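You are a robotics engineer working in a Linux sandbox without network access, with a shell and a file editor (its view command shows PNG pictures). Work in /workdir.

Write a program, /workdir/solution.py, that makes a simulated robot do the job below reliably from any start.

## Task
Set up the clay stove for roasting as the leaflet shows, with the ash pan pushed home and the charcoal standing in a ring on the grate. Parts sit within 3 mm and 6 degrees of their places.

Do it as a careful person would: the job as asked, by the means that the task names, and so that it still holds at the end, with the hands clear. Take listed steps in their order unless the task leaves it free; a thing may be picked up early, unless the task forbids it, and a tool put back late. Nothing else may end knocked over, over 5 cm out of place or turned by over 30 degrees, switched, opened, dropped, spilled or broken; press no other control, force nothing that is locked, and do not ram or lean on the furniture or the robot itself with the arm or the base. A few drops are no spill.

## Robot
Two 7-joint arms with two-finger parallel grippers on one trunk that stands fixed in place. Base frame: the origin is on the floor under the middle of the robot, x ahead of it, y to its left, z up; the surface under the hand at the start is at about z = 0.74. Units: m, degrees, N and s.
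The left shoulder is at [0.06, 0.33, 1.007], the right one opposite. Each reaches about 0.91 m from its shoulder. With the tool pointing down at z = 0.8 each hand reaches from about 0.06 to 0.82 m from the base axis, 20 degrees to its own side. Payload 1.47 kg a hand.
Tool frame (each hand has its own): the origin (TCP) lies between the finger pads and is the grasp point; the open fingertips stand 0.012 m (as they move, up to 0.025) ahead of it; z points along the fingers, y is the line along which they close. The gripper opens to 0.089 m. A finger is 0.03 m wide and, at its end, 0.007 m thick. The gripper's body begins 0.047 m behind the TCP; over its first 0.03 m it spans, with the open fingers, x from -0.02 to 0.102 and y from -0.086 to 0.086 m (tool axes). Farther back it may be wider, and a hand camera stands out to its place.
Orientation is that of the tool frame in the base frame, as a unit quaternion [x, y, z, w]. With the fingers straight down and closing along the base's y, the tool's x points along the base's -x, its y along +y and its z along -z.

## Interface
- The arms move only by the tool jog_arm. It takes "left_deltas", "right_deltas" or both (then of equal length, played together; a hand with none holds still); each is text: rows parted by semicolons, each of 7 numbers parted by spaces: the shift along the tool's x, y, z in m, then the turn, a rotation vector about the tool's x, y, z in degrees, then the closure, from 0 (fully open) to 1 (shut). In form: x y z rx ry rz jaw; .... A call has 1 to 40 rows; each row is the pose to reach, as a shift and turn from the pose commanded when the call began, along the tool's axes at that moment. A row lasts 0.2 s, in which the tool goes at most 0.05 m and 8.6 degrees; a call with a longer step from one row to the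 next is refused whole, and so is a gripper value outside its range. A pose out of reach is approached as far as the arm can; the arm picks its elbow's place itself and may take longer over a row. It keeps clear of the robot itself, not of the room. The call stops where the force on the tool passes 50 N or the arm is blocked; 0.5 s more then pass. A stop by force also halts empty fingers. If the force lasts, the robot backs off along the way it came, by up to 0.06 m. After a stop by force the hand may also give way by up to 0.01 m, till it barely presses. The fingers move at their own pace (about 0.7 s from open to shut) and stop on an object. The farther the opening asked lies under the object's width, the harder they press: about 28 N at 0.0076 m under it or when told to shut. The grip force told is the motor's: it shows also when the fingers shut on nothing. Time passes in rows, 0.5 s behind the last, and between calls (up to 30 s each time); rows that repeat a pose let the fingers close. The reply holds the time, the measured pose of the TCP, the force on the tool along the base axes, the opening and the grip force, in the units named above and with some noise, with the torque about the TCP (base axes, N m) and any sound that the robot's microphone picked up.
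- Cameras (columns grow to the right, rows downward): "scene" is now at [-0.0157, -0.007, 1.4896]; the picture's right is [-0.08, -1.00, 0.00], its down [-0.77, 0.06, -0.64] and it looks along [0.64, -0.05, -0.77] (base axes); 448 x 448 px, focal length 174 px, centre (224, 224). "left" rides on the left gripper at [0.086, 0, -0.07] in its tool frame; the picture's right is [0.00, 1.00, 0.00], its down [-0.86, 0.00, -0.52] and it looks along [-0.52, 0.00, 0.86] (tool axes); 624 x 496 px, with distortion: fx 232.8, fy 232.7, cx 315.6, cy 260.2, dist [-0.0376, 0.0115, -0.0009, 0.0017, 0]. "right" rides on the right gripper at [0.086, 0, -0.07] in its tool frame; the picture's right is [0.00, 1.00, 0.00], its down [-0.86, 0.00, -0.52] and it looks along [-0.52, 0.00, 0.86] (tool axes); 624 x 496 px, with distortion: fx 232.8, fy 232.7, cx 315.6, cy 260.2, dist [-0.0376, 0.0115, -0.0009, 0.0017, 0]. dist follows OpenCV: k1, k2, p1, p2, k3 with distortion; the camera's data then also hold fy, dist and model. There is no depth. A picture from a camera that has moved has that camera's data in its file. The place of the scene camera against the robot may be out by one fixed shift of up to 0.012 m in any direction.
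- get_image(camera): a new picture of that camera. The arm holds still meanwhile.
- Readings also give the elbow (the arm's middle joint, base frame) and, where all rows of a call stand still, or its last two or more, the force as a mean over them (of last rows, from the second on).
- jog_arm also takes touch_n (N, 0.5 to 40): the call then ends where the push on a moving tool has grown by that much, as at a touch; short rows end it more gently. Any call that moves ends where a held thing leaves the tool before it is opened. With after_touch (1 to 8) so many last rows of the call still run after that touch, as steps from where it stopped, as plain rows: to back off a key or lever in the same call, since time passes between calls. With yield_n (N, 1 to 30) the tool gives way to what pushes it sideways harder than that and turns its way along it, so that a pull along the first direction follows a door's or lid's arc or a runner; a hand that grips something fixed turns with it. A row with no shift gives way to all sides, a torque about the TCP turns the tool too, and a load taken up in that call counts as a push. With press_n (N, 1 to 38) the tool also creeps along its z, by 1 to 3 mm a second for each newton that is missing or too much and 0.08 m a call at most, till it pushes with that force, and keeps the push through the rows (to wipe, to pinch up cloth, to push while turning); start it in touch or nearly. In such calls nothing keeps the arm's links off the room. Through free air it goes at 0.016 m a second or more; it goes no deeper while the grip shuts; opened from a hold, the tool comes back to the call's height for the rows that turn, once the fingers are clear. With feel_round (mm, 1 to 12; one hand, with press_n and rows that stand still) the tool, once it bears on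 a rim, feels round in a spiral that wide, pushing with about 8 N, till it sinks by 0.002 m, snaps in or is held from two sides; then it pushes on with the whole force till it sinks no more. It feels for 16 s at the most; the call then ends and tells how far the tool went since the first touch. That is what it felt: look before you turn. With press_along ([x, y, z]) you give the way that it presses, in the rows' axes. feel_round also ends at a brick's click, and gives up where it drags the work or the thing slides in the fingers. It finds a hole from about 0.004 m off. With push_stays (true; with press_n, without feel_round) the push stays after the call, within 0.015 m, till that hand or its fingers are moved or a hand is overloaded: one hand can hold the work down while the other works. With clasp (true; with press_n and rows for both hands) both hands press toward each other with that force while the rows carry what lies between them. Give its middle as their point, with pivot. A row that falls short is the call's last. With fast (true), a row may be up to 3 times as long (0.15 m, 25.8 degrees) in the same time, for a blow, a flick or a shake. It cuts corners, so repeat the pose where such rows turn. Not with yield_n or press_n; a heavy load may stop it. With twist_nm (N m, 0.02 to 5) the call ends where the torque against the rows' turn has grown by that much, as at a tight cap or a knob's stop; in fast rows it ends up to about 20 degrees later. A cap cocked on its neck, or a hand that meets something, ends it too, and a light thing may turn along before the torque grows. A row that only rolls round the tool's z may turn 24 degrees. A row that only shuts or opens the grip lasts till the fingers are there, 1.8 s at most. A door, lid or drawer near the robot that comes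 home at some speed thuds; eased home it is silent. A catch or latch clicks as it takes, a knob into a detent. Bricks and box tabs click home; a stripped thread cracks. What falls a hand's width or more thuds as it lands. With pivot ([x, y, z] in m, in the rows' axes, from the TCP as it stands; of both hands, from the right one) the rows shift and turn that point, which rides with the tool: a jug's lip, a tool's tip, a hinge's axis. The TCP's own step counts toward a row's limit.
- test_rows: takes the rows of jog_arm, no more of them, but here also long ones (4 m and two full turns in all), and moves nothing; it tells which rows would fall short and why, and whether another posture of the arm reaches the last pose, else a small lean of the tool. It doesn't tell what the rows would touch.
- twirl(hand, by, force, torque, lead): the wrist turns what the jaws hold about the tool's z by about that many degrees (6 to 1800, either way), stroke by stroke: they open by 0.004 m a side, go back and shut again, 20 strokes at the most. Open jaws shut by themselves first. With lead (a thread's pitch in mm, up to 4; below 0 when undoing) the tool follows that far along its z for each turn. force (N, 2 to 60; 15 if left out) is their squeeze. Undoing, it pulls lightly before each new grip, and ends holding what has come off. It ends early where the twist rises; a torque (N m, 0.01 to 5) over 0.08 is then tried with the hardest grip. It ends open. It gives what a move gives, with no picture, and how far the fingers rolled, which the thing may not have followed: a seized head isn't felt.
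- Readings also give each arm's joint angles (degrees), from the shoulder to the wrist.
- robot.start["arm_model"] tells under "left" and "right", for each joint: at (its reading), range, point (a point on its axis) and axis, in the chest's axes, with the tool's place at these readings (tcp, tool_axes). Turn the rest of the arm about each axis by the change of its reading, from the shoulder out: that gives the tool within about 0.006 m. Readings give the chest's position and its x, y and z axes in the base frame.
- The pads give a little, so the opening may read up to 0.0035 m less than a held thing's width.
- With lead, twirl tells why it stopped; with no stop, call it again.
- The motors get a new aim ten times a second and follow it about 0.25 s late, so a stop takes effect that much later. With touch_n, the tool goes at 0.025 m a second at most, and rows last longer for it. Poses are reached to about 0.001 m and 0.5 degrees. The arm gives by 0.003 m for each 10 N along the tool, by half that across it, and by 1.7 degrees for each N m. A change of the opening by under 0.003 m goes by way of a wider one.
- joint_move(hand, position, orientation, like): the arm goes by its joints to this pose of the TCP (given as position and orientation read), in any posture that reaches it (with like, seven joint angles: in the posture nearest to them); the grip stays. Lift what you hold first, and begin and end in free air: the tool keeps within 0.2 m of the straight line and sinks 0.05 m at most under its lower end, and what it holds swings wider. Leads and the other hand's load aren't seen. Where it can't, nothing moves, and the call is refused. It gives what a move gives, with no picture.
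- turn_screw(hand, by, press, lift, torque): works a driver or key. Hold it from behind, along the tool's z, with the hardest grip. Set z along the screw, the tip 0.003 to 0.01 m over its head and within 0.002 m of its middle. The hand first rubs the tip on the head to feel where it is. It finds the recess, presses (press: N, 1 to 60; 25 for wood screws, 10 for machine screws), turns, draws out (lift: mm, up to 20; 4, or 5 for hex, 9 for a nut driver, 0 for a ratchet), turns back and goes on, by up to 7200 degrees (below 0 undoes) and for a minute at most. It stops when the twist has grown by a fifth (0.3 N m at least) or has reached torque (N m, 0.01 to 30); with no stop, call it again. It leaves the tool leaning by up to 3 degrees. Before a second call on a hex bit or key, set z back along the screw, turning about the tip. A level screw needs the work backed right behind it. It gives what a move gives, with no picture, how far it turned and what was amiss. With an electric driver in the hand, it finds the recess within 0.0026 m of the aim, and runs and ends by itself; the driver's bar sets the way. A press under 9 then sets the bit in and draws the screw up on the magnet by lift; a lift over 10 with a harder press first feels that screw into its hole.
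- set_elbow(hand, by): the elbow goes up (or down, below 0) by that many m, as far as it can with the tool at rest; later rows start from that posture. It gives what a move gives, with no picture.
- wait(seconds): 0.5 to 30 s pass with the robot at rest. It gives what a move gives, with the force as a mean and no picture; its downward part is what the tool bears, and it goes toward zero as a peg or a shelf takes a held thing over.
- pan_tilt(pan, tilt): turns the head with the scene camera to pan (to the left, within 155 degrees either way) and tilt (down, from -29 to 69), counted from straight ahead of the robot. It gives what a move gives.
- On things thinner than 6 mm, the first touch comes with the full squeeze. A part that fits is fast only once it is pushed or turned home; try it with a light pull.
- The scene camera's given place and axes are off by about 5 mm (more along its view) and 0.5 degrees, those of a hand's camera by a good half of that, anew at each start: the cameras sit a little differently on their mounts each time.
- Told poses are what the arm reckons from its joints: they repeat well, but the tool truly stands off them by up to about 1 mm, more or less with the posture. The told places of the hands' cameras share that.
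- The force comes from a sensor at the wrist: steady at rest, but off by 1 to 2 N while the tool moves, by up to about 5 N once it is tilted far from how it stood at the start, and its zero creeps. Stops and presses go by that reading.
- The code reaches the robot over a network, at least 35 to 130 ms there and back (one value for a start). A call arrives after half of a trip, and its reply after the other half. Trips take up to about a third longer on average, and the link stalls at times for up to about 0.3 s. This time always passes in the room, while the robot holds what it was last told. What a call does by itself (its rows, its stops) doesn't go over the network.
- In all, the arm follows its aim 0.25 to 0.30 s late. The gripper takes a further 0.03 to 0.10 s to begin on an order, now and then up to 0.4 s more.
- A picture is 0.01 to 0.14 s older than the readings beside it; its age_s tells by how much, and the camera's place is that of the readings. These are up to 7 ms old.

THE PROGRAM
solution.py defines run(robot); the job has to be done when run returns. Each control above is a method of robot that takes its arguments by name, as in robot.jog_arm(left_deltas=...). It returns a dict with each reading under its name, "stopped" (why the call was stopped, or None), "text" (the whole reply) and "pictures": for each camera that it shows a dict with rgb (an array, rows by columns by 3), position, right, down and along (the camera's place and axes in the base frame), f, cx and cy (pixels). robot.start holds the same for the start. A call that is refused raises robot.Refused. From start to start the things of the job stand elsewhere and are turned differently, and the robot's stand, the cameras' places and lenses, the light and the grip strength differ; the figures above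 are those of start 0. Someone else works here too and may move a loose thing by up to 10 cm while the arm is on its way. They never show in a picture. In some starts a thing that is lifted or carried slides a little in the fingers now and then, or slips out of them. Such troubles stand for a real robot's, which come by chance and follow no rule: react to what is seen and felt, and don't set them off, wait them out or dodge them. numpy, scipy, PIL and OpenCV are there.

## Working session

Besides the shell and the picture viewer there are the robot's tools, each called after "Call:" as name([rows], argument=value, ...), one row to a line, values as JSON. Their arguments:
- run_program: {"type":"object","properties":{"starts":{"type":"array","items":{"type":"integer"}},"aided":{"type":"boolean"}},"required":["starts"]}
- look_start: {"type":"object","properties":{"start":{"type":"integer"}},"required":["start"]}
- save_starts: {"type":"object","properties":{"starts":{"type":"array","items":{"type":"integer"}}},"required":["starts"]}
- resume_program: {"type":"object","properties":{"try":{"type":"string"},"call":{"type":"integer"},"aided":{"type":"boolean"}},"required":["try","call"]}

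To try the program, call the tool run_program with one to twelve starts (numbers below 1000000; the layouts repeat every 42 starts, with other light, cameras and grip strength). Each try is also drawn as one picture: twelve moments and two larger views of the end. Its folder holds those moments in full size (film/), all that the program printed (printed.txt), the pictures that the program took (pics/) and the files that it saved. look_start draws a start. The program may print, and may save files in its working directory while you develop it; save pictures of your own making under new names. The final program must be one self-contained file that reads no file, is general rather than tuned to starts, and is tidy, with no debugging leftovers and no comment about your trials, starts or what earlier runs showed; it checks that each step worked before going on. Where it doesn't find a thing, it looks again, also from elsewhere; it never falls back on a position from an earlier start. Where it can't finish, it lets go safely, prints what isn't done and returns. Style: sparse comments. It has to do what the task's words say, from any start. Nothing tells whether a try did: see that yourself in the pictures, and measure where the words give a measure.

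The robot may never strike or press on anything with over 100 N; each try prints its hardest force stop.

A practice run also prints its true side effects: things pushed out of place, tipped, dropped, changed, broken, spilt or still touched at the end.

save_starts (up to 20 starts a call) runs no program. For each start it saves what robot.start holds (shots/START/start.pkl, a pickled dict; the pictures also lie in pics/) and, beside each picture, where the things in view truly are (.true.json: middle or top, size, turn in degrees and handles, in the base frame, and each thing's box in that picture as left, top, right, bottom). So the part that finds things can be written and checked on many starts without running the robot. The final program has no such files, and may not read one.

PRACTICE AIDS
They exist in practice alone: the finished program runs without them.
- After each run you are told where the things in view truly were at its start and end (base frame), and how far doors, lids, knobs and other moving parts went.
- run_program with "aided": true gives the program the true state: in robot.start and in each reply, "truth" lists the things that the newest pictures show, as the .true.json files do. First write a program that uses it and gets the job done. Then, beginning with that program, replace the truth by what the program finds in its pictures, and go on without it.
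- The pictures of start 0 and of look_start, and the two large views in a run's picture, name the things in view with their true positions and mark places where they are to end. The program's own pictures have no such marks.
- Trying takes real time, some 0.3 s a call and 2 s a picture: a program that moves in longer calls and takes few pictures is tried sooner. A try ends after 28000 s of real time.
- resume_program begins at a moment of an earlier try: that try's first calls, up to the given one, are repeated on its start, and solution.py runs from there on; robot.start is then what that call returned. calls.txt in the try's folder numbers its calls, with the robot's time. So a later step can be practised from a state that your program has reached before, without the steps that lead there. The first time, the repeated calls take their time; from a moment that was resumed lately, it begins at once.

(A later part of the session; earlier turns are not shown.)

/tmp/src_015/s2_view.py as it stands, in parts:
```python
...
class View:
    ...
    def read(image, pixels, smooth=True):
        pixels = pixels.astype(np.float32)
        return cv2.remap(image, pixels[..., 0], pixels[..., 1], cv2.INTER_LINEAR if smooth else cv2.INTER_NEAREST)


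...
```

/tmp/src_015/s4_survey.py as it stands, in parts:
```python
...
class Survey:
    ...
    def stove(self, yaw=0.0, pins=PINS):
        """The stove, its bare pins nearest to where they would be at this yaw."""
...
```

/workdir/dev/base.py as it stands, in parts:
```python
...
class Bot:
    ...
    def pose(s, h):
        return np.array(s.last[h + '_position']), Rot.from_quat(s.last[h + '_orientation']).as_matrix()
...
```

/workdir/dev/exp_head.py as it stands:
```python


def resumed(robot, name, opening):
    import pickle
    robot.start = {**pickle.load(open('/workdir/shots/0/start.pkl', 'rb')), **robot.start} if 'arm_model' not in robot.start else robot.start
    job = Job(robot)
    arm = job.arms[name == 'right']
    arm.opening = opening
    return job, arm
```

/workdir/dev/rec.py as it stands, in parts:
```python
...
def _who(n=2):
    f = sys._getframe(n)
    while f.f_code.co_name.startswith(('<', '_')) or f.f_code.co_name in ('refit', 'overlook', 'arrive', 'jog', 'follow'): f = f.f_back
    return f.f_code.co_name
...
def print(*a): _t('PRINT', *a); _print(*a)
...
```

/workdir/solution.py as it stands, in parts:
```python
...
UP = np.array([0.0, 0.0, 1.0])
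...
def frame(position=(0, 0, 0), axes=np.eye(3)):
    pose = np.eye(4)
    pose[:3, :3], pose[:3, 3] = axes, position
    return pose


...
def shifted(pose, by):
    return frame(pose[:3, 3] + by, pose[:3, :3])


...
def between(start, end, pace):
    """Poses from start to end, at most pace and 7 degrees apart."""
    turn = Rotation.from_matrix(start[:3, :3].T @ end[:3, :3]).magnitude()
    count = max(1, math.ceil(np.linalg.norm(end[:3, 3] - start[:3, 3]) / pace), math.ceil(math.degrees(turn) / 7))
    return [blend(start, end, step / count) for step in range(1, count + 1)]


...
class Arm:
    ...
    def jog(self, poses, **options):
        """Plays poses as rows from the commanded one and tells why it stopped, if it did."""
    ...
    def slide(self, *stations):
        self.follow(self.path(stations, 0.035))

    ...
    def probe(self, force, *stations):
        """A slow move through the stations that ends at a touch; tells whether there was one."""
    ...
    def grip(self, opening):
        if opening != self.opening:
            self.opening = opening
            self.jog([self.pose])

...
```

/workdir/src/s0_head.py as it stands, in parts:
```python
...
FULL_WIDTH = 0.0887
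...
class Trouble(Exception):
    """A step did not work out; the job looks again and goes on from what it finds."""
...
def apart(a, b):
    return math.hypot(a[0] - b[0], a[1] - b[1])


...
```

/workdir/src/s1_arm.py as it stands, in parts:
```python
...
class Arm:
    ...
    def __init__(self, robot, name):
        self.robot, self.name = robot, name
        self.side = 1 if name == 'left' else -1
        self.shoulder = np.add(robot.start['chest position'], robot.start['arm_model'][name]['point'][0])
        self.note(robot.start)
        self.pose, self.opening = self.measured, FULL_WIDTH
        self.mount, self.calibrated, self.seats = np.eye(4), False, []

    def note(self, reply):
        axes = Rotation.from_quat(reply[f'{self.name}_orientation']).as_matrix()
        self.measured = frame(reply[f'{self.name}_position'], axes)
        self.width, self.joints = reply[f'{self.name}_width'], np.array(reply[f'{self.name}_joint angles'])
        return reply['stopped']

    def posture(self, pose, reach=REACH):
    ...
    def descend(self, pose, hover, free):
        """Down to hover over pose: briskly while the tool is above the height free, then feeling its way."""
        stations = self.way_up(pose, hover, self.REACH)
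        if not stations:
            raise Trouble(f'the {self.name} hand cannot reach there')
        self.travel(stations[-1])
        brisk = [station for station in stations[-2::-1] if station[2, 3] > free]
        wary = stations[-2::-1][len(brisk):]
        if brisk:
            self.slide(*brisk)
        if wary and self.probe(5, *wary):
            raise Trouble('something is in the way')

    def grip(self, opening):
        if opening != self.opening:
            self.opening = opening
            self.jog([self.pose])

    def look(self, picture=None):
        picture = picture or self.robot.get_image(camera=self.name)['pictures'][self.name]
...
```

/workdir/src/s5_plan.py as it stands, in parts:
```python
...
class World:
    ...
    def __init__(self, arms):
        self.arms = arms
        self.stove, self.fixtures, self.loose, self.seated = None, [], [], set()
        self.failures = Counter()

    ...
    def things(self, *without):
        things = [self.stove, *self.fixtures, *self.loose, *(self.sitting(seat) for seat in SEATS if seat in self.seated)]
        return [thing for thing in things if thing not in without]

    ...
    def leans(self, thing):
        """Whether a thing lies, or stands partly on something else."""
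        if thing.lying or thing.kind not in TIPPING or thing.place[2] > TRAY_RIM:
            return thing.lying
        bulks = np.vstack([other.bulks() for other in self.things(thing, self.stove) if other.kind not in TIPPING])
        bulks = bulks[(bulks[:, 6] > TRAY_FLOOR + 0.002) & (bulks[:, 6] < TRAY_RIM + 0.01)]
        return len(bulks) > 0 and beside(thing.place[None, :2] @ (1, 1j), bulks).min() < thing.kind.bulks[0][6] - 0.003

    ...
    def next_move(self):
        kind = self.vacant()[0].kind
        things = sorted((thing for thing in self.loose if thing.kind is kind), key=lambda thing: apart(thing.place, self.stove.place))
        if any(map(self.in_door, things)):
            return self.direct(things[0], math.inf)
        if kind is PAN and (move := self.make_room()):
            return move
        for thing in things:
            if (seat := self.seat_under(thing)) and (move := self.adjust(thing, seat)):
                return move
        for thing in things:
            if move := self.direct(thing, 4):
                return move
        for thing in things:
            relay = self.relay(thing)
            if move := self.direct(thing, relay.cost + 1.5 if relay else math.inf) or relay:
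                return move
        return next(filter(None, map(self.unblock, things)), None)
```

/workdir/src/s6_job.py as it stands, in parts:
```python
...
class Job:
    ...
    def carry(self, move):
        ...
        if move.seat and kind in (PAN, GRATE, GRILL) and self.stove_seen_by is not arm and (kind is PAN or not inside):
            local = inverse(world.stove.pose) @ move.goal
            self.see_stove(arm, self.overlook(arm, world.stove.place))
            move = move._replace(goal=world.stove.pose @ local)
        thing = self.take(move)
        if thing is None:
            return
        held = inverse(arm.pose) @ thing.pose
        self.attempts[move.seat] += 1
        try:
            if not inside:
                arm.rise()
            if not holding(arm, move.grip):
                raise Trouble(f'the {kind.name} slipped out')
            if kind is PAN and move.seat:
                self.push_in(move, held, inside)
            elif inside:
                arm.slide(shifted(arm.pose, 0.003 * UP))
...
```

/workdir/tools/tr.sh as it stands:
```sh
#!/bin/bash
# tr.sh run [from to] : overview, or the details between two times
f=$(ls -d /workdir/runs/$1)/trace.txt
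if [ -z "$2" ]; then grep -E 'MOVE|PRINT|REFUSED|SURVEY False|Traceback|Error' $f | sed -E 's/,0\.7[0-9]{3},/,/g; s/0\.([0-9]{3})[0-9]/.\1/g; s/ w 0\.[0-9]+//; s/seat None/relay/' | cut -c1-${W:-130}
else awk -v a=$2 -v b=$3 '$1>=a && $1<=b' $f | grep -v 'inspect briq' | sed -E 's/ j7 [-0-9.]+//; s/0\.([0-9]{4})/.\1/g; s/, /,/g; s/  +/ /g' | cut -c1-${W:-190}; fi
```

Call:
resume_program(try="016_start79", call=26, aided=true)

```text
start 79: the program ran to its end; ended at 67 s after 11 calls; force stops 0; side effects: st rest0 is still touched; picture: runs/017_start79/film.png
truly, at the start (base frame, m): clay stove middle [0.703, -0.029, 0.821], turned -86.0 degrees; ash pan middle [0.76, 0.171, 0.758], turned -95.0 degrees; clay grate middle [0.791, 0.297, 0.762], turned -95.0 degrees; charcoal briquette middle [0.675, 0.447, 0.767], turned -58.0 degrees; charcoal briquette middle [0.458, 0.045, 0.767], turned 45.0 degrees; charcoal briquette middle [0.564, 0.315, 0.772], turned -139.0 degrees; charcoal briquette middle [0.635, 0.341, 0.772], turned 23.0 degrees; charcoal briquette middle [0.428, 0.364, 0.767], turned 154.0 degrees; charcoal briquette middle [0.428, -0.059, 0.767], turned 91.0 degrees; pot rest middle [0.496, -0.414, 0.758], turned -134.0 degrees; pot rest middle [0.567, -0.364, 0.757], turned -36.0 degrees; pot rest middle [0.482, -0.171, 0.752], turned -1.0 degrees; round grill middle [0.709, -0.379, 0.759], turned -89.0 degrees; charcoal tray middle [0.699, 0.26, 0.747], turned -95.0 degrees
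truly, at the end (base frame, m): clay stove middle [0.703, -0.029, 0.821], turned -86.0 degrees; ash pan middle [0.76, 0.171, 0.758], turned -95.0 degrees; clay grate middle [0.791, 0.297, 0.762], turned -95.0 degrees; charcoal briquette middle [0.675, 0.447, 0.767], turned -58.0 degrees; charcoal briquette middle [0.458, 0.045, 0.767], turned 45.0 degrees; charcoal briquette middle [0.564, 0.315, 0.772], turned -139.0 degrees; charcoal briquette middle [0.635, 0.341, 0.772], turned 23.0 degrees; charcoal briquette middle [0.428, 0.364, 0.767], turned 154.0 degrees; charcoal briquette middle [0.428, -0.059, 0.767], turned 91.0 degrees; pot rest middle [0.486, -0.413, 0.758], turned -135.0 degrees; pot rest middle [0.558, -0.364, 0.757], turned -36.0 degrees; pot rest middle [0.482, -0.171, 0.752], turned -1.0 degrees; round grill middle [0.7, -0.38, 0.759], turned -90.0 degrees; grill tray middle [0.654, -0.38, 0.747], turned -90.0 degrees; stove leaflet middle [0.945, -0.35, 0.873], turned -90.0 degrees
```

```bash
cd /workdir; tools/tr.sh 017_start79 0 100 | cut -c1-170
```

```text
 58.5 #1 slide r [.4959,-.4099,.7792] w .0245 F [-1.1,-0.1,-3.9] M [0.05,0.13,0.07] 
 59.4 #2 slide r [.4984,-.4102,.7805] w .0245 F [0.8,1.4,-3.0] M [0.01,-0.38,0.17] 
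 60.2 #3 slide r [.4998,-.4107,.7803] w .0252 F [-1.0,-0.1,-2.3] M [0.03,-0.56,0.04] 
 61.0 #4 slide r [.5019,-.4108,.7801] w .0269 F [-2.2,-0.2,-1.7] M [0.03,-0.66,0.01] 
 61.8 #5 slide r [.5042,-.4103,.7796] w .0279 F [-1.2,0.5,-1.9] M [-0.01,-0.65,-0.01] 
 62.6 #6 slide r [.5058,-.4107,.7782] w .0289 F [-0.4,0.5,-1.9] M [0.02,-0.59,0.04] 
 63.5 #7 slide r [.5075,-.4104,0.778] w .0292 F [-0.1,0.4,-2.1] M [0.05,-0.49,0.05] 
 64.5 #8 slide r [.5143,-.4106,.7808] w .0252 F [3.4,0.8,13.5] M [-0.25,0.22,0.06] 
 65.3 #9 slide r [.5113,-.4101,.7882] w 0.0 F [1.0,0.7,0.5] M [-0.08,-0.06,0.07] 
 66.9 #10 run r [.5112,-.4101,.7881] w 0.0 F [1.1,0.3,1.2] M [-0.09,-0.07,0.08] 
 66.9 view 0 r run
```

```bash
cd /workdir; cat > dev/exp_wedge2.py <<'EOF'


def run(robot):
    job, arm = resumed(robot, 'right', 0)
    arm.grip(0.04)
    top = frame((0.4965, -0.414, 0.80), arm.pose[:3, :3])
    arm.slide(shifted(arm.pose, 0.03 * UP), top)
    arm.grip(0)
    arm.probe(3, shifted(top, -0.02 * UP))
    touch = arm.pose
    for depth in (0.002, 0.005, 0.008, 0.011, 0.013):
        arm.jog(between(arm.pose, shifted(touch, -depth * UP), 0.001))
        arm.pose = shifted(touch, -depth * UP)
        truth = robot.get_image(camera='right')['truth']
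        print(depth, [(t['centre'], t['foot_top_z']) for t in truth if t['name'] == 'pot rest' and t['centre'][1] < -0.39])
    arm.pose = arm.measured
    arm.slide(shifted(touch, 0.05 * UP))
    arm.grip(0.08)
    truth = robot.get_image(camera='right')['truth']
    print([(t['centre'], t['foot_top_z']) for t in truth if t['name'] == 'pot rest' and t['centre'][1] < -0.39])
EOF
cat src/s*.py dev/exp_head.py dev/exp_wedge2.py dev/rec.py > solution.py; python -c "import solution"
```

```text
(no output)
```

Call:
resume_program(try="016_start79", call=26, aided=true)

```text
start 79: the program ran to its end; ended at 71 s after 15 calls; force stops 0; side effects: none; picture: runs/018_start79/film.png
truly, at the start (base frame, m): clay stove middle [0.703, -0.029, 0.821], turned -86.0 degrees; ash pan middle [0.76, 0.171, 0.758], turned -95.0 degrees; clay grate middle [0.791, 0.297, 0.762], turned -95.0 degrees; charcoal briquette middle [0.675, 0.447, 0.767], turned -58.0 degrees; charcoal briquette middle [0.458, 0.045, 0.767], turned 45.0 degrees; charcoal briquette middle [0.564, 0.315, 0.772], turned -139.0 degrees; charcoal briquette middle [0.635, 0.341, 0.772], turned 23.0 degrees; charcoal briquette middle [0.428, 0.364, 0.767], turned 154.0 degrees; charcoal briquette middle [0.428, -0.059, 0.767], turned 91.0 degrees; pot rest middle [0.496, -0.414, 0.758], turned -134.0 degrees; pot rest middle [0.567, -0.364, 0.757], turned -36.0 degrees; pot rest middle [0.482, -0.171, 0.752], turned -1.0 degrees; round grill middle [0.709, -0.379, 0.759], turned -89.0 degrees; charcoal tray middle [0.699, 0.26, 0.747], turned -95.0 degrees
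truly, at the end (base frame, m): clay stove middle [0.703, -0.029, 0.821], turned -86.0 degrees; ash pan middle [0.76, 0.171, 0.758], turned -95.0 degrees; clay grate middle [0.791, 0.297, 0.762], turned -95.0 degrees; charcoal briquette middle [0.675, 0.447, 0.767], turned -58.0 degrees; charcoal briquette middle [0.458, 0.045, 0.767], turned 45.0 degrees; charcoal briquette middle [0.564, 0.315, 0.772], turned -139.0 degrees; charcoal briquette middle [0.635, 0.341, 0.772], turned 23.0 degrees; charcoal briquette middle [0.428, 0.364, 0.767], turned 154.0 degrees; charcoal briquette middle [0.428, -0.059, 0.767], turned 91.0 degrees; pot rest middle [0.497, -0.414, 0.758], turned -134.0 degrees; pot rest middle [0.569, -0.364, 0.757], turned -35.0 degrees; pot rest middle [0.482, -0.171, 0.752], turned -1.0 degrees; round grill middle [0.71, -0.379, 0.759], turned -89.0 degrees; grill tray middle [0.665, -0.38, 0.747], turned -89.0 degrees; stove leaflet middle [0.945, -0.35, 0.873], turned -90.0 degrees
0.002 [([0.496, -0.414, 0.758], [0.746, 0.77])]
0.005 [([0.496, -0.414, 0.758], [0.746, 0.77])]
0.008 [([0.496, -0.414, 0.758], [0.746, 0.77])]
0.011 [([0.496, -0.414, 0.758], [0.746, 0.77])]
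0.013 [([0.497, -0.414, 0.758], [0.745, 0.77])]
 run
    arm.slide(shifted(touch, 0.05 * UP))
    ~~~~~~~~~^^^^^^^^^^^^^^^^^^^^^^^^^^^
  File "solution.py", line 264, in slide
    self.follow(self.path(stations, 0.035))
    ~~~~~~~~~~~^^^^^^^^^^^^^^^^^^^^^^^^^^^^
  File "solution.py", line 269, in follow
    self.arrive(rows[-1], self.jog(rows))
    ~~~~~~~~~~~^^^^^^^^^^^^^^^^^^^^^^^^^^
  File "solution.py", line 244, in arrive
    raise Trouble(f'a thing slipped out of the {self.name} hand' if stopped and 'left the tool' in stopped else
                  f'the {self.name} arm stopped short')
<run_path>.Trouble: the right arm stopped short
```

```bash
cd /workdir; tools/tr.sh 018_start79 0 100 | cut -c1-130
```

```text
 58.9 #1 grip r [.4962,-0.41,.7731] w .0405 F [-0.1,0.1,-0.2] M [-0.01,-0.02,0.0] 
 59.9 #2 slide r [.4978,-.4145,.7998] w .0405 F [-0.3,0.0,-0.1] M [0.0,-0.05,0.0] 
 61.2 #3 grip r [.4973,-.4142,.8002] w 0.0 F [-0.3,0.0,-0.1] M [0.0,-0.06,0.0] 
 62.4 #4 probe r [.4977,-.4143,.7942] w 0.0 F [-0.8,0.0,0.9] M [0.0,-0.06,0.0] TOUCH
 63.6 #5 run r [.4977,-.4143,.7941] w 0.0 F [-2.0,0.1,4.6] M [0.04,0.01,0.0] 
 63.6 PRINT 0.002 [([0.496,-0.414,0.758],[0.746,0.77])]
 65.1 #7 run r [.4978,-.4142,0.794] w 0.0 F [-5.2,0.7,11.1] M [0.03,0.09,0.01] 
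 65.1 PRINT 0.005 [([0.496,-0.414,0.758],[0.746,0.77])]
 66.7 #9 run r [0.498,-.4143,.7939] w 0.0 F [-8.3,1.1,17.1] M [0.05,0.16,0.01] 
 66.7 PRINT 0.008 [([0.496,-0.414,0.758],[0.746,0.77])]
 68.2 #11 run r [.4981,-.4143,.7937] w 0.0 F [-9.1,1.3,22.6] M [0.08,0.19,0.01] 
 68.2 PRINT 0.011 [([0.496,-0.414,0.758],[0.746,0.77])]
 69.5 #13 run r [.4982,-.4141,.7935] w 0.0 F [-11.0,1.6,26.6] M [0.08,0.24,0.02] 
 69.5 PRINT 0.013 [([0.497,-0.414,0.758],[0.745,0.77])]
 70.6 #15 slide r [.4959,-.4143,.8314] w 0.0 F [0.1,0.0,-0.2] M [0.0,0.01,0.0] 
 70.6 Traceback (most recent call last):
```

```bash
cd /workdir; python - <<'EOF'
def sub(f,a,b):
    s=open(f).read(); assert s.count(a)==1,(f,a,s.count(a)); open(f,'w').write(s.replace(a,b))
f='src/s1_arm.py'
sub(f,"""        return reply['stopped']
""","""        self.load = -reply[f'{self.name}_wrist_force'][2]
        return reply['stopped']
""")
sub(f,"self.pose, self.opening = self.measured, FULL_WIDTH","self.pose, self.opening, self.tare = self.measured, FULL_WIDTH, self.load")
sub(f,"""            raise Trouble('something is in the way')
""","""            raise Trouble('something is in the way')
        self.tare = self.load

    def heft(self):
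        \"\"\"The weight that a short lift takes up.\"\"\"
        self.slide(shifted(self.pose, 0.006 * UP))
        return self.load - self.tare
""")
f='src/s5_plan.py'
sub(f,"        self.failures = Counter()","        self.failures, self.wedged = Counter(), []")
sub(f,"""        things = sorted((thing for thing in self.loose if thing.kind is kind), key=lambda thing: apart(thing.place, self.stove.place))
""","""        things = [thing for thing in self.loose if thing.kind is kind and all(apart(thing.place, place) > 0.015 for place in self.wedged)]
        things.sort(key=lambda thing: apart(thing.place, self.stove.place))
""")
f='src/s6_job.py'
sub(f,"""        self.attempts[move.seat] += 1
""","""        if world.leans(move.thing) and not thing.lying and arm.heft() > 2.5:
            world.wedged.append(thing.place)
            raise Trouble(f'the {kind.name} is stuck fast')
        self.attempts[move.seat] += 1
""")
sub('dev/rec.py',"'jog', 'follow')","'jog', 'follow', 'by_joints')")
EOF
bash tools/build.sh; python -c "import solution"; bash tools/mockall.sh | cut -c1-150 | awk '/STUCK|Error/{print} END{print NR}'
```

```text
1768 solution.py
42
```

Call:
run_program(starts=[60,79,5,15,6,7,8,10,11,12,14,16], aided=true)

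```text
start 60: the program ran to its end; ended at 1325 s after 588 calls; force stops 0; side effects: none; picture: runs/019_start60/film.png
truly, at the start (base frame, m): clay stove middle [0.574, -0.081, 0.821], turned 84.0 degrees; ash pan middle [0.619, 0.184, 0.758], turned -98.0 degrees; clay grate middle [0.733, 0.325, 0.762], turned -177.0 degrees; charcoal briquette middle [0.678, 0.457, 0.767], turned -78.0 degrees; charcoal briquette middle [0.408, 0.004, 0.767], turned -142.0 degrees; charcoal briquette middle [0.811, 0.002, 0.767], turned 64.0 degrees; charcoal briquette middle [0.494, 0.068, 0.767], turned 94.0 degrees; charcoal briquette middle [0.361, 0.135, 0.767], turned 111.0 degrees; charcoal briquette middle [0.721, -0.026, 0.767], turned 160.0 degrees; pot rest middle [0.334, -0.272, 0.752], turned -14.0 degrees; pot rest middle [0.372, -0.09, 0.752], turned -60.0 degrees; pot rest middle [0.454, -0.231, 0.752], turned 9.0 degrees; round grill middle [0.62, -0.391, 0.759], turned 115.0 degrees; charcoal tray middle [0.638, 0.266, 0.747], turned -88.0 degrees; grill tray middle [0.615, -0.409, 0.747], turned -90.0 degrees
truly, at the end (base frame, m): clay stove middle [0.529, -0.065, 0.821], turned 32.0 degrees; ash pan middle [0.633, 0.194, 0.758], turned -90.0 degrees; clay grate middle [0.733, 0.325, 0.762], turned -177.0 degrees; charcoal briquette middle [0.678, 0.457, 0.767], turned -78.0 degrees; charcoal briquette middle [0.555, 0.291, 0.772], turned -180.0 degrees; charcoal briquette middle [0.811, 0.002, 0.767], turned 64.0 degrees; charcoal briquette middle [0.38, 0.242, 0.767], turned 60.0 degrees; charcoal briquette middle [0.361, 0.135, 0.767], turned 111.0 degrees; charcoal briquette middle [0.721, -0.026, 0.767], turned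 160.0 degrees; pot rest middle [0.334, -0.272, 0.752], turned -14.0 degrees; pot rest middle [0.38, -0.358, 0.752], turned -64.0 degrees; pot rest middle [0.454, -0.231, 0.752], turned 9.0 degrees; round grill middle [0.62, -0.391, 0.759], turned 115.0 degrees
Looking again, as the right arm stopped short.
Looking again, as the right arm stopped short.
Looking again, as the right arm stopped short.
Looking again, as the right arm stopped short.
Looking again, as the right arm stopped short.
Looking again, as the right arm stopped short.
Looking again, as the right arm stopped short.
Looking again, as the right arm stopped short.
Looking again, as the right arm stopped short.
Looking again, as the right arm stopped short.
Not in place: 1 ash pan, 1 grate, 6 briquette, 3 pot rest, 1 grill

start 79: the program ran to its end; ended at 815 s after 381 calls; force stops 0; side effects: none; picture: runs/019_start79/film.png
truly, at the start (base frame, m): clay stove middle [0.703, -0.029, 0.821], turned -86.0 degrees; ash pan middle [0.76, 0.171, 0.758], turned -95.0 degrees; clay grate middle [0.791, 0.297, 0.762], turned -95.0 degrees; charcoal briquette middle [0.675, 0.447, 0.767], turned -58.0 degrees; charcoal briquette middle [0.458, 0.045, 0.767], turned 45.0 degrees; charcoal briquette middle [0.564, 0.315, 0.772], turned -139.0 degrees; charcoal briquette middle [0.635, 0.341, 0.772], turned 23.0 degrees; charcoal briquette middle [0.428, 0.364, 0.767], turned 154.0 degrees; charcoal briquette middle [0.428, -0.059, 0.767], turned 91.0 degrees; pot rest middle [0.496, -0.414, 0.758], turned -134.0 degrees; pot rest middle [0.567, -0.364, 0.757], turned -36.0 degrees; pot rest middle [0.482, -0.171, 0.752], turned -1.0 degrees; round grill middle [0.709,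 -0.379, 0.759], turned -89.0 degrees; charcoal tray middle [0.699, 0.26, 0.747], turned -95.0 degrees
truly, at the end (base frame, m): clay stove middle [0.571, -0.004, 0.821], turned -14.0 degrees; ash pan middle [0.56, -0.052, 0.767], turned -14.0 degrees; charcoal briquette middle [0.583, -0.043, 0.854], turned 46.0 degrees; charcoal briquette middle [0.56, 0.035, 0.854], turned -74.0 degrees; charcoal briquette middle [0.611, -0.014, 0.854], turned -74.0 degrees; charcoal briquette middle [0.599, 0.026, 0.854], turned 46.0 degrees; charcoal briquette middle [0.532, 0.006, 0.854], turned -73.0 degrees; charcoal briquette middle [0.543, -0.033, 0.854], turned 106.0 degrees; pot rest middle [0.497, -0.415, 0.758], turned -134.0 degrees; pot rest middle [0.635, -0.064, 0.902], turned -8.0 degrees; pot rest middle [0.487, -0.028, 0.902], turned 162.0 degrees; round grill middle [0.71, -0.379, 0.759], turned -89.0 degrees
Looking again, as the right arm stopped short.
Looking again, as the right arm stopped short.
Looking again, as the pot rest is stuck fast.
Not in place: 1 pot rest, 1 grill

start 5: the program ran to its end; ended at 615 s after 304 calls; force stops 0; side effects: none; picture: runs/019_start5/film.png
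truly, at the start (base frame, m): clay stove middle [0.609, 0.307, 0.821], turned -178.0 degrees; ash pan middle [0.732, 0.546, 0.758], turned -90.0 degrees; clay grate middle [0.75, 0.674, 0.762], turned -90.0 degrees; charcoal briquette middle [0.59, 0.458, 0.767], turned 88.0 degrees; charcoal briquette middle [0.537, 0.531, 0.772], turned -139.0 degrees; charcoal briquette middle [0.457, 0.371, 0.767], turned 71.0 degrees; charcoal briquette middle [0.571, 0.682, 0.772], turned 10.0 degrees; charcoal briquette middle [0.384, 0.387, 0.767], turned -115.0 degrees; pot rest middle [0.471, -0.076, 0.757], turned -107.0 degrees; pot rest middle [0.42, 0.213, 0.752], turned -71.0 degrees; pot rest middle [0.47, 0.097, 0.757], turned -96.0 degrees; round grill middle [0.636, -0.014, 0.759], turned -9.0 degrees; grill tray middle [0.604, -0.018, 0.747], turned -92.0 degrees; charcoal tray middle [0.662, 0.628, 0.747], turned -90.0 degrees
truly, at the end (base frame, m): clay stove middle [0.589, 0.293, 0.821], turned 177.0 degrees; ash pan middle [0.592, 0.343, 0.767], turned 177.0 degrees; clay grate middle [0.589, 0.294, 0.832], turned 177.0 degrees; charcoal briquette middle [0.63, 0.291, 0.854], turned -123.0 degrees; charcoal briquette middle [0.612, 0.328, 0.854], turned 117.0 degrees; charcoal briquette middle [0.549, 0.296, 0.854], turned -3.0 degrees; charcoal briquette middle [0.571, 0.33, 0.854], turned -63.0 degrees; charcoal briquette middle [0.608, 0.257, 0.854], turned 117.0 degrees; charcoal briquette middle [0.567, 0.259, 0.854], turned -123.0 degrees; pot rest middle [0.514, 0.341, 0.902], turned -72.0 degrees; pot rest middle [0.668, 0.333, 0.902], turned 127.0 degrees; pot rest middle [0.584, 0.206, 0.902], turned -168.0 degrees; round grill middle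 [0.591, 0.294, 0.928], turned -3.0 degrees; red napkin middle [0.482, -0.508, 0.757], its own corners [[0.414, -0.429, 0.741], [0.411, -0.582, 0.741], [0.549, -0.557, 0.741], [0.531, -0.419, 0.743]], 28% lying open
Looking again, as the pot rest is not where it was.
The stove is set up.

start 15: the program ran to its end; ended at 793 s after 404 calls; force stops 0; side effects: none; picture: runs/019_start15/film.png
truly, at the start (base frame, m): clay stove middle [0.736, 0.17, 0.821], turned 82.0 degrees; ash pan middle [0.53, 0.044, 0.753], turned -9.0 degrees; clay grate middle [0.71, 0.47, 0.762], turned -90.0 degrees; charcoal briquette middle [0.362, 0.368, 0.767], turned -71.0 degrees; charcoal briquette middle [0.329, 0.442, 0.767], turned 69.0 degrees; charcoal briquette middle [0.745, 0.362, 0.772], turned 27.0 degrees; charcoal briquette middle [0.612, 0.333, 0.772], turned 9.0 degrees; charcoal briquette middle [0.405, 0.307, 0.767], turned 144.0 degrees; charcoal briquette middle [0.55, 0.279, 0.767], turned 31.0 degrees; pot rest middle [0.444, 0.112, 0.752], turned -115.0 degrees; pot rest middle [0.374, 0.015, 0.752], turned 43.0 degrees; pot rest middle [0.34, -0.256, 0.752], turned 158.0 degrees; round grill middle [0.636, -0.186, 0.759], turned 11.0 degrees
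truly, at the end (base frame, m): clay stove middle [0.652, 0.151, 0.821], turned 17.0 degrees; ash pan middle [0.665, 0.103, 0.767], turned 17.0 degrees; clay grate middle [0.652, 0.151, 0.832], turned -103.0 degrees; charcoal briquette middle [0.612, 0.139, 0.854], turned -43.0 degrees; charcoal briquette middle [0.682, 0.123, 0.854], turned 17.0 degrees; charcoal briquette middle [0.642, 0.111, 0.854], turned -43.0 degrees; charcoal briquette middle [0.621, 0.179, 0.854], turned -43.0 degrees; charcoal briquette middle [0.661, 0.191, 0.854], turned -163.0 degrees; charcoal briquette middle [0.691, 0.163, 0.854], turned 137.0 degrees; pot rest middle [0.626, 0.236, 0.902], turned -19.0 degrees; pot rest middle [0.592, 0.087, 0.902], turned -142.0 degrees; pot rest middle [0.738, 0.131, 0.902], turned -87.0 degrees; round grill middle [0.65, 0.15, 0.928], turned 17.0 degrees; red napkin middle [0.483, -0.708, 0.757], its own corners [[0.414, -0.629, 0.741], [0.411, -0.782, 0.741], [0.55, -0.757, 0.741], [0.531, -0.619, 0.743]], 28% lying open
The stove is set up.

start 6: the program ran to its end; ended at 689 s after 344 calls; force stops 0; side effects: none; picture: runs/019_start6/film.png
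truly, at the start (base frame, m): clay stove middle [0.651, -0.057, 0.821], turned 5.0 degrees; ash pan middle [0.776, 0.159, 0.753], turned -104.0 degrees; clay grate middle [0.652, 0.354, 0.762], turned 116.0 degrees; charcoal briquette middle [0.329, 0.341, 0.767], turned -115.0 degrees; charcoal briquette middle [0.342, 0.242, 0.767], turned 110.0 degrees; charcoal briquette middle [0.471, 0.16, 0.767], turned 17.0 degrees; charcoal briquette middle [0.473, 0.534, 0.767], turned 91.0 degrees; charcoal briquette middle [0.613, 0.111, 0.767], turned 19.0 degrees; charcoal briquette middle [0.545, 0.162, 0.767], turned 46.0 degrees; pot rest middle [0.354, -0.16, 0.752], turned 40.0 degrees; pot rest middle [0.396, -0.211, 0.752], turned 37.0 degrees; pot rest middle [0.505, -0.138, 0.752], turned 157.0 degrees; round grill middle [0.667, -0.325, 0.759], turned -90.0 degrees; charcoal tray middle [0.622, 0.326, 0.747], turned -90.0 degrees
truly, at the end (base frame, m): clay stove middle [0.544, -0.025, 0.821], turned 7.0 degrees; ash pan middle [0.551, -0.074, 0.767], turned 7.0 degrees; clay grate middle [0.545, -0.025, 0.832], turned -176.0 degrees; charcoal briquette middle [0.528, -0.063, 0.854], turned -53.0 degrees; charcoal briquette middle [0.585, -0.02, 0.854], turned 7.0 degrees; charcoal briquette middle [0.569, -0.058, 0.854], turned 127.0 degrees; charcoal briquette middle [0.52, 0.008, 0.854], turned -173.0 degrees; charcoal briquette middle [0.504, -0.03, 0.854], turned 7.0 degrees; charcoal briquette middle [0.561, 0.012, 0.854], turned 127.0 degrees; pot rest middle [0.474, -0.078, 0.902], turned 47.0 degrees; pot rest middle [0.533, 0.062, 0.902], turned 163.0 degrees; pot rest middle [0.625, -0.06, 0.902], turned -38.0 degrees; round grill middle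 [0.545, -0.025, 0.928], turned 7.0 degrees
Looking again, as the briquette is not where it was.
Looking again, as a thing slipped out of the left hand.
The stove is set up.

start 7: the program ran to its end; ended at 900 s after 426 calls; force stops 0; side effects: none; picture: runs/019_start7/film.png
truly, at the start (base frame, m): clay stove middle [0.629, 0.021, 0.821], turned 1.0 degrees; ash pan middle [0.735, 0.227, 0.758], turned -83.0 degrees; clay grate middle [0.738, 0.356, 0.762], turned -83.0 degrees; charcoal briquette middle [0.629, 0.357, 0.772], turned 25.0 degrees; charcoal briquette middle [0.456, -0.007, 0.767], turned 148.0 degrees; charcoal briquette middle [0.556, 0.51, 0.767], turned -150.0 degrees; charcoal briquette middle [0.359, 0.165, 0.767], turned -147.0 degrees; charcoal briquette middle [0.337, 0.264, 0.767], turned 179.0 degrees; charcoal briquette middle [0.398, 0.089, 0.767], turned -86.0 degrees; pot rest middle [0.388, -0.07, 0.752], turned 148.0 degrees; pot rest middle [0.741, -0.139, 0.752], turned -174.0 degrees; pot rest middle [0.533, -0.159, 0.752], turned 81.0 degrees; round grill middle [0.655, -0.317, 0.759], turned -90.0 degrees; grill tray middle [0.622, -0.325, 0.747], turned -90.0 degrees; charcoal tray middle [0.656, 0.301, 0.747], turned -83.0 degrees
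truly, at the end (base frame, m): clay stove middle [0.564, 0.009, 0.821], turned 17.0 degrees; ash pan middle [0.578, -0.038, 0.767], turned 17.0 degrees; clay grate middle [0.565, 0.009, 0.832], turned 17.0 degrees; charcoal briquette middle [0.555, -0.032, 0.854], turned 16.0 degrees; charcoal briquette middle [0.524, -0.003, 0.854], turned -104.0 degrees; charcoal briquette middle [0.573, 0.05, 0.854], turned -103.0 degrees; charcoal briquette middle [0.594, -0.02, 0.854], turned -103.0 degrees; charcoal briquette middle [0.534, 0.037, 0.854], turned 137.0 degrees; charcoal briquette middle [0.604, 0.021, 0.854], turned -43.0 degrees; pot rest middle [0.539, 0.093, 0.902], turned -35.0 degrees; pot rest middle [0.65, -0.011, 0.902], turned -155.0 degrees; pot rest middle [0.504, -0.054, 0.902], turned -121.0 degrees; round grill middle [0.564, 0.01, 0.928], turned 17.0 degrees
Looking again, as the right arm stopped short.
Looking again, as the right arm stopped short.
Looking again, as a thing slipped out of the left hand.
The stove is set up.

start 8: the program ran to its end; ended at 453 s after 235 calls; force stops 0; side effects: none; picture: runs/019_start8/film.png
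truly, at the start (base frame, m): clay stove middle [0.547, 0.044, 0.821], turned -58.0 degrees; ash pan middle [0.876, 0.127, 0.753], turned -59.0 degrees; clay grate middle [0.774, 0.349, 0.762], turned 39.0 degrees; charcoal briquette middle [0.439, 0.282, 0.767], turned 121.0 degrees; charcoal briquette middle [0.43, 0.385, 0.767], turned -127.0 degrees; charcoal briquette middle [0.609, 0.442, 0.772], turned -166.0 degrees; charcoal briquette middle [0.551, 0.42, 0.772], turned 122.0 degrees; charcoal briquette middle [0.747, 0.152, 0.767], turned 172.0 degrees; charcoal briquette middle [0.564, 0.225, 0.767], turned 58.0 degrees; pot rest middle [0.65, -0.457, 0.752], turned 7.0 degrees; pot rest middle [0.74, -0.102, 0.752], turned 127.0 degrees; pot rest middle [0.414, -0.182, 0.752], turned -70.0 degrees; round grill middle [0.696, -0.258, 0.759], turned 2.0 degrees
truly, at the end (base frame, m): clay stove middle [0.547, 0.044, 0.821], turned -58.0 degrees; ash pan middle [0.505, 0.017, 0.767], turned -58.0 degrees; clay grate middle [0.547, 0.044, 0.832], turned -58.0 degrees; charcoal briquette middle [0.567, 0.08, 0.854], turned -58.0 degrees; charcoal briquette middle [0.527, 0.008, 0.854], turned -58.0 degrees; charcoal briquette middle [0.588, 0.046, 0.854], turned -178.0 degrees; charcoal briquette middle [0.525, 0.078, 0.854], turned 122.0 degrees; charcoal briquette middle [0.505, 0.043, 0.854], turned 62.0 degrees; charcoal briquette middle [0.568, 0.009, 0.854], turned 2.0 degrees; pot rest middle [0.549, -0.043, 0.902], turned 90.0 degrees; pot rest middle [0.469, 0.086, 0.902], turned 74.0 degrees; round grill middle [0.546, 0.044, 0.928], turned -58.0 degrees
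The stove is set up.

start 10: the program ran to its end; ended at 281 s after 116 calls; force stops 0; side effects: none; picture: runs/019_start10/film.png
truly, at the start (base frame, m): clay stove middle [0.5, 0.05, 0.821], turned -7.0 degrees; ash pan middle [0.708, 0.271, 0.758], turned -94.0 degrees; clay grate middle [0.71, 0.407, 0.762], turned 31.0 degrees; charcoal briquette middle [0.588, 0.576, 0.767], turned 69.0 degrees; charcoal briquette middle [0.561, 0.453, 0.772], turned -36.0 degrees; charcoal briquette middle [0.411, 0.277, 0.767], turned 89.0 degrees; charcoal briquette middle [0.508, 0.358, 0.772], turned 96.0 degrees; charcoal briquette middle [0.33, 0.297, 0.767], turned -114.0 degrees; charcoal briquette middle [0.403, 0.422, 0.767], turned 15.0 degrees; pot rest middle [0.341, 0.021, 0.752], turned 14.0 degrees; pot rest middle [0.374, -0.143, 0.752], turned -105.0 degrees; round grill middle [0.582, -0.299, 0.759], turned -20.0 degrees; charcoal tray middle [0.646, 0.359, 0.747], turned -94.0 degrees
truly, at the end (base frame, m): clay stove middle [0.5, 0.05, 0.821], turned -7.0 degrees; ash pan middle [0.618, -0.098, 0.756], turned 179.0 degrees; clay grate middle [0.71, 0.407, 0.762], turned 31.0 degrees; charcoal briquette middle [0.588, 0.576, 0.767], turned 69.0 degrees; charcoal briquette middle [0.561, 0.453, 0.772], turned -36.0 degrees; charcoal briquette middle [0.411, 0.277, 0.767], turned 89.0 degrees; charcoal briquette middle [0.508, 0.358, 0.772], turned 96.0 degrees; charcoal briquette middle [0.33, 0.297, 0.767], turned -114.0 degrees; charcoal briquette middle [0.403, 0.422, 0.767], turned 15.0 degrees; pot rest middle [0.355, 0.203, 0.752], turned 71.0 degrees; pot rest middle [0.374, -0.143, 0.752], turned -105.0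 degrees; round grill middle [0.582, -0.299, 0.759], turned -20.0 degrees
Looking again, as a thing slipped out of the right hand.
Not in place: 1 ash pan, 1 grate, 6 briquette, 3 pot rest, 1 grill

start 11: the program ran to its end; ended at 521 s after 268 calls; force stops 0; side effects: none; picture: runs/019_start11/film.png
truly, at the start (base frame, m): clay stove middle [0.647, 0.065, 0.821], turned 23.0 degrees; ash pan middle [0.713, 0.365, 0.758], turned -95.0 degrees; clay grate middle [0.742, 0.491, 0.762], turned -95.0 degrees; charcoal briquette middle [0.584, 0.439, 0.772], turned 37.0 degrees; charcoal briquette middle [0.583, 0.362, 0.772], turned -16.0 degrees; charcoal briquette middle [0.419, 0.607, 0.767], turned -100.0 degrees; charcoal briquette middle [0.573, 0.263, 0.767], turned 178.0 degrees; charcoal briquette middle [0.44, 0.231, 0.767], turned 112.0 degrees; charcoal briquette middle [0.42, -0.026, 0.767], turned 34.0 degrees; pot rest middle [0.572, -0.377, 0.752], turned 163.0 degrees; pot rest middle [0.378, -0.113, 0.752], turned 163.0 degrees; pot rest middle [0.524, -0.43, 0.752], turned -34.0 degrees; round grill middle [0.68, -0.212, 0.759], turned -179.0 degrees
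truly, at the end (base frame, m): clay stove middle [0.623, 0.104, 0.821], turned 15.0 degrees; ash pan middle [0.635, 0.056, 0.767], turned 15.0 degrees; clay grate middle [0.622, 0.104, 0.832], turned 134.0 degrees; charcoal briquette middle [0.583, 0.092, 0.854], turned 15.0 degrees; charcoal briquette middle [0.662, 0.114, 0.854], turned 75.0 degrees; charcoal briquette middle [0.651, 0.075, 0.854], turned 15.0 degrees; charcoal briquette middle [0.632, 0.143, 0.854], turned -45.0 degrees; charcoal briquette middle [0.612, 0.064, 0.854], turned 134.0 degrees; charcoal briquette middle [0.594, 0.133, 0.854], turned 135.0 degrees; pot rest middle [0.56, 0.043, 0.902], turned 175.0 degrees; round grill middle [0.622, 0.104, 0.928], turned -165.0 degrees; red napkin middle [0.483, -0.708, 0.757], its own corners [[0.414, -0.629, 0.741], [0.411, -0.782, 0.741], [0.55, -0.757, 0.741], [0.531, -0.619, 0.743]], 28% lying open
The stove is set up.

start 12: the program ran to its end; ended at 690 s after 324 calls; force stops 0; side effects: none; picture: runs/019_start12/film.png
truly, at the start (base frame, m): clay stove middle [0.627, -0.1, 0.821], turned -90.0 degrees; ash pan middle [0.624, 0.053, 0.753], turned -98.0 degrees; clay grate middle [0.711, 0.234, 0.762], turned 73.0 degrees; charcoal briquette middle [0.578, 0.286, 0.772], turned 77.0 degrees; charcoal briquette middle [0.433, -0.1, 0.767], turned 94.0 degrees; charcoal briquette middle [0.413, 0.049, 0.767], turned -106.0 degrees; charcoal briquette middle [0.357, 0.23, 0.767], turned -36.0 degrees; charcoal briquette middle [0.625, 0.437, 0.767], turned 42.0 degrees; charcoal briquette middle [0.389, -0.158, 0.767], turned 64.0 degrees; pot rest middle [0.445, -0.536, 0.757], turned -11.0 degrees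; pot rest middle [0.495, -0.542, 0.757], turned 160.0 degrees; pot rest middle [0.507, -0.262, 0.752], turned -28.0 degrees; round grill middle [0.669, -0.415, 0.759], turned 89.0 degrees
truly, at the end (base frame, m): clay stove middle [0.627, -0.1, 0.821], turned -90.0 degrees; ash pan middle [0.577, -0.099, 0.767], turned -90.0 degrees; charcoal briquette middle [0.663, -0.079, 0.854], turned -150.0 degrees; charcoal briquette middle [0.663, -0.121, 0.854], turned 90.0 degrees; charcoal briquette middle [0.626, -0.141, 0.854], turned 90.0 degrees; pot rest middle [0.715, -0.1, 0.902], turned 122.0 degrees; pot rest middle [0.584, -0.176, 0.902], turned 46.0 degrees; pot rest middle [0.583, -0.024, 0.902], turned 162.0 degrees; round grill middle [0.627, -0.099, 0.928], turned -90.0 degrees
Looking again, as the pot rest is not where it was.
The stove is set up.

start 14: the program ran to its end; ended at 930 s after 430 calls; force stops 0; side effects: none; picture: runs/019_start14/film.png
truly, at the start (base frame, m): clay stove middle [0.569, -0.02, 0.821], turned -54.0 degrees; ash pan middle [0.691, 0.192, 0.758], turned -90.0 degrees; clay grate middle [0.707, 0.339, 0.762], turned -150.0 degrees; charcoal briquette middle [0.319, 0.222, 0.767], turned -38.0 degrees; charcoal briquette middle [0.573, 0.353, 0.772], turned -41.0 degrees; charcoal briquette middle [0.608, 0.462, 0.767], turned 6.0 degrees; charcoal briquette middle [0.496, 0.182, 0.772], turned 68.0 degrees; charcoal briquette middle [0.518, 0.252, 0.772], turned -106.0 degrees; pot rest middle [0.681, -0.508, 0.757], turned -136.0 degrees; pot rest middle [0.403, -0.356, 0.752], turned 109.0 degrees; pot rest middle [0.537, -0.235, 0.757], turned -139.0 degrees; round grill middle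 [0.644, -0.355, 0.759], turned 88.0 degrees; grill tray middle [0.622, -0.375, 0.747], turned 0.0 degrees
truly, at the end (base frame, m): clay stove middle [0.542, -0.014, 0.821], turned -24.0 degrees; ash pan middle [0.521, -0.058, 0.767], turned -23.0 degrees; clay grate middle [0.543, -0.013, 0.832], turned -24.0 degrees; charcoal briquette middle [0.505, 0.003, 0.854], turned 96.0 degrees; charcoal briquette middle [0.537, 0.027, 0.854], turned 36.0 degrees; charcoal briquette middle [0.58, -0.03, 0.854], turned 156.0 degrees; charcoal briquette middle [0.509, -0.038, 0.854], turned 97.0 degrees; charcoal briquette middle [0.546, -0.054, 0.854], turned -84.0 degrees; charcoal briquette middle [0.575, 0.011, 0.854], turned 36.0 degrees; pot rest middle [0.455, -0.023, 0.902], turned 83.0 degrees; pot rest middle [0.594, -0.084, 0.902], turned -95.0 degrees; pot rest middle [0.577, 0.067, 0.902], turned -162.0 degrees; round grill middle [0.542, -0.013, 0.928], turned 156.0 degrees
Looking again, as the ash pan is not where it was.
Looking again, as a thing slipped out of the left hand.
The stove is set up.

start 16: the program ran to its end; ended at 707 s after 331 calls; force stops 0; side effects: none; picture: runs/019_start16/film.png
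truly, at the start (base frame, m): clay stove middle [0.671, 0.052, 0.821], turned -174.0 degrees; ash pan middle [0.691, 0.342, 0.758], turned -90.0 degrees; clay grate middle [0.71, 0.47, 0.762], turned -90.0 degrees; charcoal briquette middle [0.401, 0.361, 0.767], turned 3.0 degrees; charcoal briquette middle [0.579, 0.606, 0.767], turned 80.0 degrees; charcoal briquette middle [0.577, 0.205, 0.767], turned -151.0 degrees; charcoal briquette middle [0.628, 0.266, 0.767], turned 99.0 degrees; charcoal briquette middle [0.315, 0.332, 0.767], turned 160.0 degrees; charcoal briquette middle [0.427, 0.121, 0.767], turned 127.0 degrees; pot rest middle [0.474, 0.187, 0.752], turned 102.0 degrees; pot rest middle [0.44, -0.017, 0.752], turned 44.0 degrees; pot rest middle [0.513, -0.063, 0.752], turned -37.0 degrees; round grill middle [0.634, -0.256, 0.759], turned -86.0 degrees; charcoal tray middle [0.622, 0.425, 0.747], turned -90.0 degrees; grill tray middle [0.589, -0.26, 0.747], turned -86.0 degrees
truly, at the end (base frame, m): clay stove middle [0.601, 0.086, 0.821], turned -166.0 degrees; ash pan middle [0.588, 0.134, 0.767], turned -166.0 degrees; clay grate middle [0.601, 0.086, 0.832], turned 74.0 degrees; charcoal briquette middle [0.572, 0.115, 0.854], turned 133.0 degrees; charcoal briquette middle [0.64, 0.096, 0.854], turned 74.0 degrees; charcoal briquette middle [0.63, 0.057, 0.854], turned 134.0 degrees; charcoal briquette middle [0.612, 0.125, 0.854], turned -167.0 degrees; charcoal briquette middle [0.589, 0.046, 0.854], turned -166.0 degrees; charcoal briquette middle [0.561, 0.075, 0.854], turned 74.0 degrees; pot rest middle [0.622, 0.001, 0.902], turned 177.0 degrees; pot rest middle [0.664, 0.147, 0.902], turned 139.0 degrees; pot rest middle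 [0.517, 0.11, 0.902], turned -178.0 degrees; round grill middle [0.6, 0.086, 0.928], turned 15.0 degrees; red napkin middle [0.483, -0.708, 0.757], its own corners [[0.414, -0.629, 0.741], [0.411, -0.782, 0.741], [0.55, -0.757, 0.741], [0.531, -0.619, 0.743]], 28% lying open
Looking again, as the briquette is not where it was.
The stove is set up.
```

```bash
cd /workdir; for r in 60 79 7; do grep -A4 -m2 REFUSED runs/019_start$r/trace.txt | sed -E 's/0\.([0-9]{4})/.\1/g; s/, /,/g; s/  +/ /g' | cut -c1-250; echo; done; grep -c REFUSED runs/019*/trace.txt | xargs
```

```text
 216.0 REFUSED joint_move it found no way there; nothing moved
 220.4 #87 slide r [.5917,-0.07,1.0241] w 0.018 F [-0.2,-0.4,-1.1] M [-0.04,0.02,0.0] j7 -175.1 
 223.8 #88 travel r [.5345,.1967,1.0237] w 0.018 F [0.0,-0.4,-1.0] M [0.08,0.1,0.03] j7 -112.5 
 233.0 #89 probe r [.5348,.1958,.8296] w 0.018 F [0.0,-0.4,-1.2] M [0.07,0.08,0.03] j7 -101.8 
 235.7 #90 probe r [0.535,.1966,.7891] w 0.018 F [-0.2,-0.8,-0.7] M [0.14,0.11,0.05] j7 -99.3 TOUCH
--
 303.9 REFUSED joint_move it found no way there; nothing moved
 307.7 #123 slide r [.5914,-.0706,1.0252] w 0.018 F [0.1,-0.8,-1.1] M [0.01,0.06,0.02] j7 -175.2 
 311.8 #124 travel r [.5353,.1971,1.0249] w 0.018 F [-0.4,-0.7,-1.2] M [0.11,0.04,0.06] j7 -112.9 
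 321.0 #125 probe r [.5351,.1975,.8295] w 0.018 F [-0.3,-0.6,-1.1] M [0.09,0.05,0.04] j7 -101.9 
 323.2 #126 probe r [.5345,.1969,.8021] w 0.018 F [-0.3,-0.6,-1.2] M [0.1,0.04,0.05] j7 -99.8 TOUCH

 160.9 REFUSED joint_move it found no way there; nothing moved
 166.5 #69 slide r [0.559,-.1713,1.024] w 0.018 F [-0.2,0.2,-1.5] M [-0.06,-0.02,-0.01] j7 -175.3 
 172.4 #70 travel r [.6503,.1589,1.0248] w 0.018 F [0.0,-0.1,-1.5] M [0.04,0.05,0.01] j7 -120.6 
 181.0 #71 probe r [.6735,.1783,0.829] w 0.018 F [0.0,0.0,-1.6] M [0.02,0.04,0.0] j7 -110.8 
 184.1 #72 probe r [.6742,.1785,.7792] w 0.018 F [0.4,0.0,-0.6] M [0.01,0.01,0.02] j7 -108.1 TOUCH
--
 250.7 REFUSED joint_move it found no way there; nothing moved
 256.0 #105 slide r [.5591,-.1695,1.0246] w 0.018 F [0.3,-0.4,-1.9] M [0.04,0.02,0.05] j7 -175.2 
 262.8 #106 travel r [.6503,.1585,1.0252] w 0.018 F [0.3,-0.1,-2.2] M [0.03,0.01,-0.01] j7 -120.4 
 271.4 #107 probe r [.6732,.1781,0.83] w 0.018 F [0.4,-0.2,-1.4] M [0.04,0.08,0.0] j7 -110.5 
 274.5 #108 probe r [.6734,0.178,.7784] w 0.018 F [0.2,-0.1,-1.0] M [0.08,0.0,0.02] j7 -107.7 TOUCH

 134.9 REFUSED joint_move it found no way there; nothing moved
 137.9 #60 slide r [.6393,-.0358,1.0254] w .0181 F [0.8,-0.2,-1.4] M [-0.05,0.13,0.05] j7 -175.5 
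 141.7 #61 travel r [.6344,0.204,1.0249] w .0181 F [0.3,0.1,-0.5] M [-0.02,0.18,0.0] j7 -130.4 
 150.2 #62 probe r [.6472,.2166,.8291] w .0181 F [0.6,-0.2,-0.6] M [0.02,0.21,0.02] j7 -119.3 
 153.2 #63 probe r [.6469,0.216,.7819] w .0181 F [0.4,0.1,-0.4] M [-0.03,0.2,-0.02] j7 -117.4 TOUCH
--
 229.6 REFUSED joint_move it found no way there; nothing moved
 232.5 #99 slide r [.6393,-.0351,1.0259] w .0181 F [0.9,-0.8,-0.9] M [-0.01,0.19,0.09] j7 -175.5 
 236.3 #100 travel r [.6356,.2048,1.0243] w .0181 F [1.0,-0.2,-0.5] M [0.03,0.25,0.04] j7 -130.3 
 244.8 #101 probe r [.6482,.2162,.8292] w .0181 F [0.5,-0.1,-0.4] M [0.0,0.23,0.02] j7 -119.0 
 247.7 #102 probe r [.6482,0.217,.7845] w .0181 F [0.6,-0.3,-0.6] M [0.03,0.22,0.04] j7 -116.2 TOUCH

runs/019_start10/trace.txt:0 runs/019_start11/trace.txt:0 runs/019_start12/trace.txt:0 runs/019_start14/trace.txt:0 runs/019_start15/trace.txt:0 runs/019_start16/trace.txt:0 runs/019_start5/trace.txt:0 runs/019_start6/trace.txt:0 runs/019_start60/trace.txt:10 runs/019_start7/trace.txt:2 runs/019_start79/trace.txt:2 runs/019_start8/trace.txt:0
```

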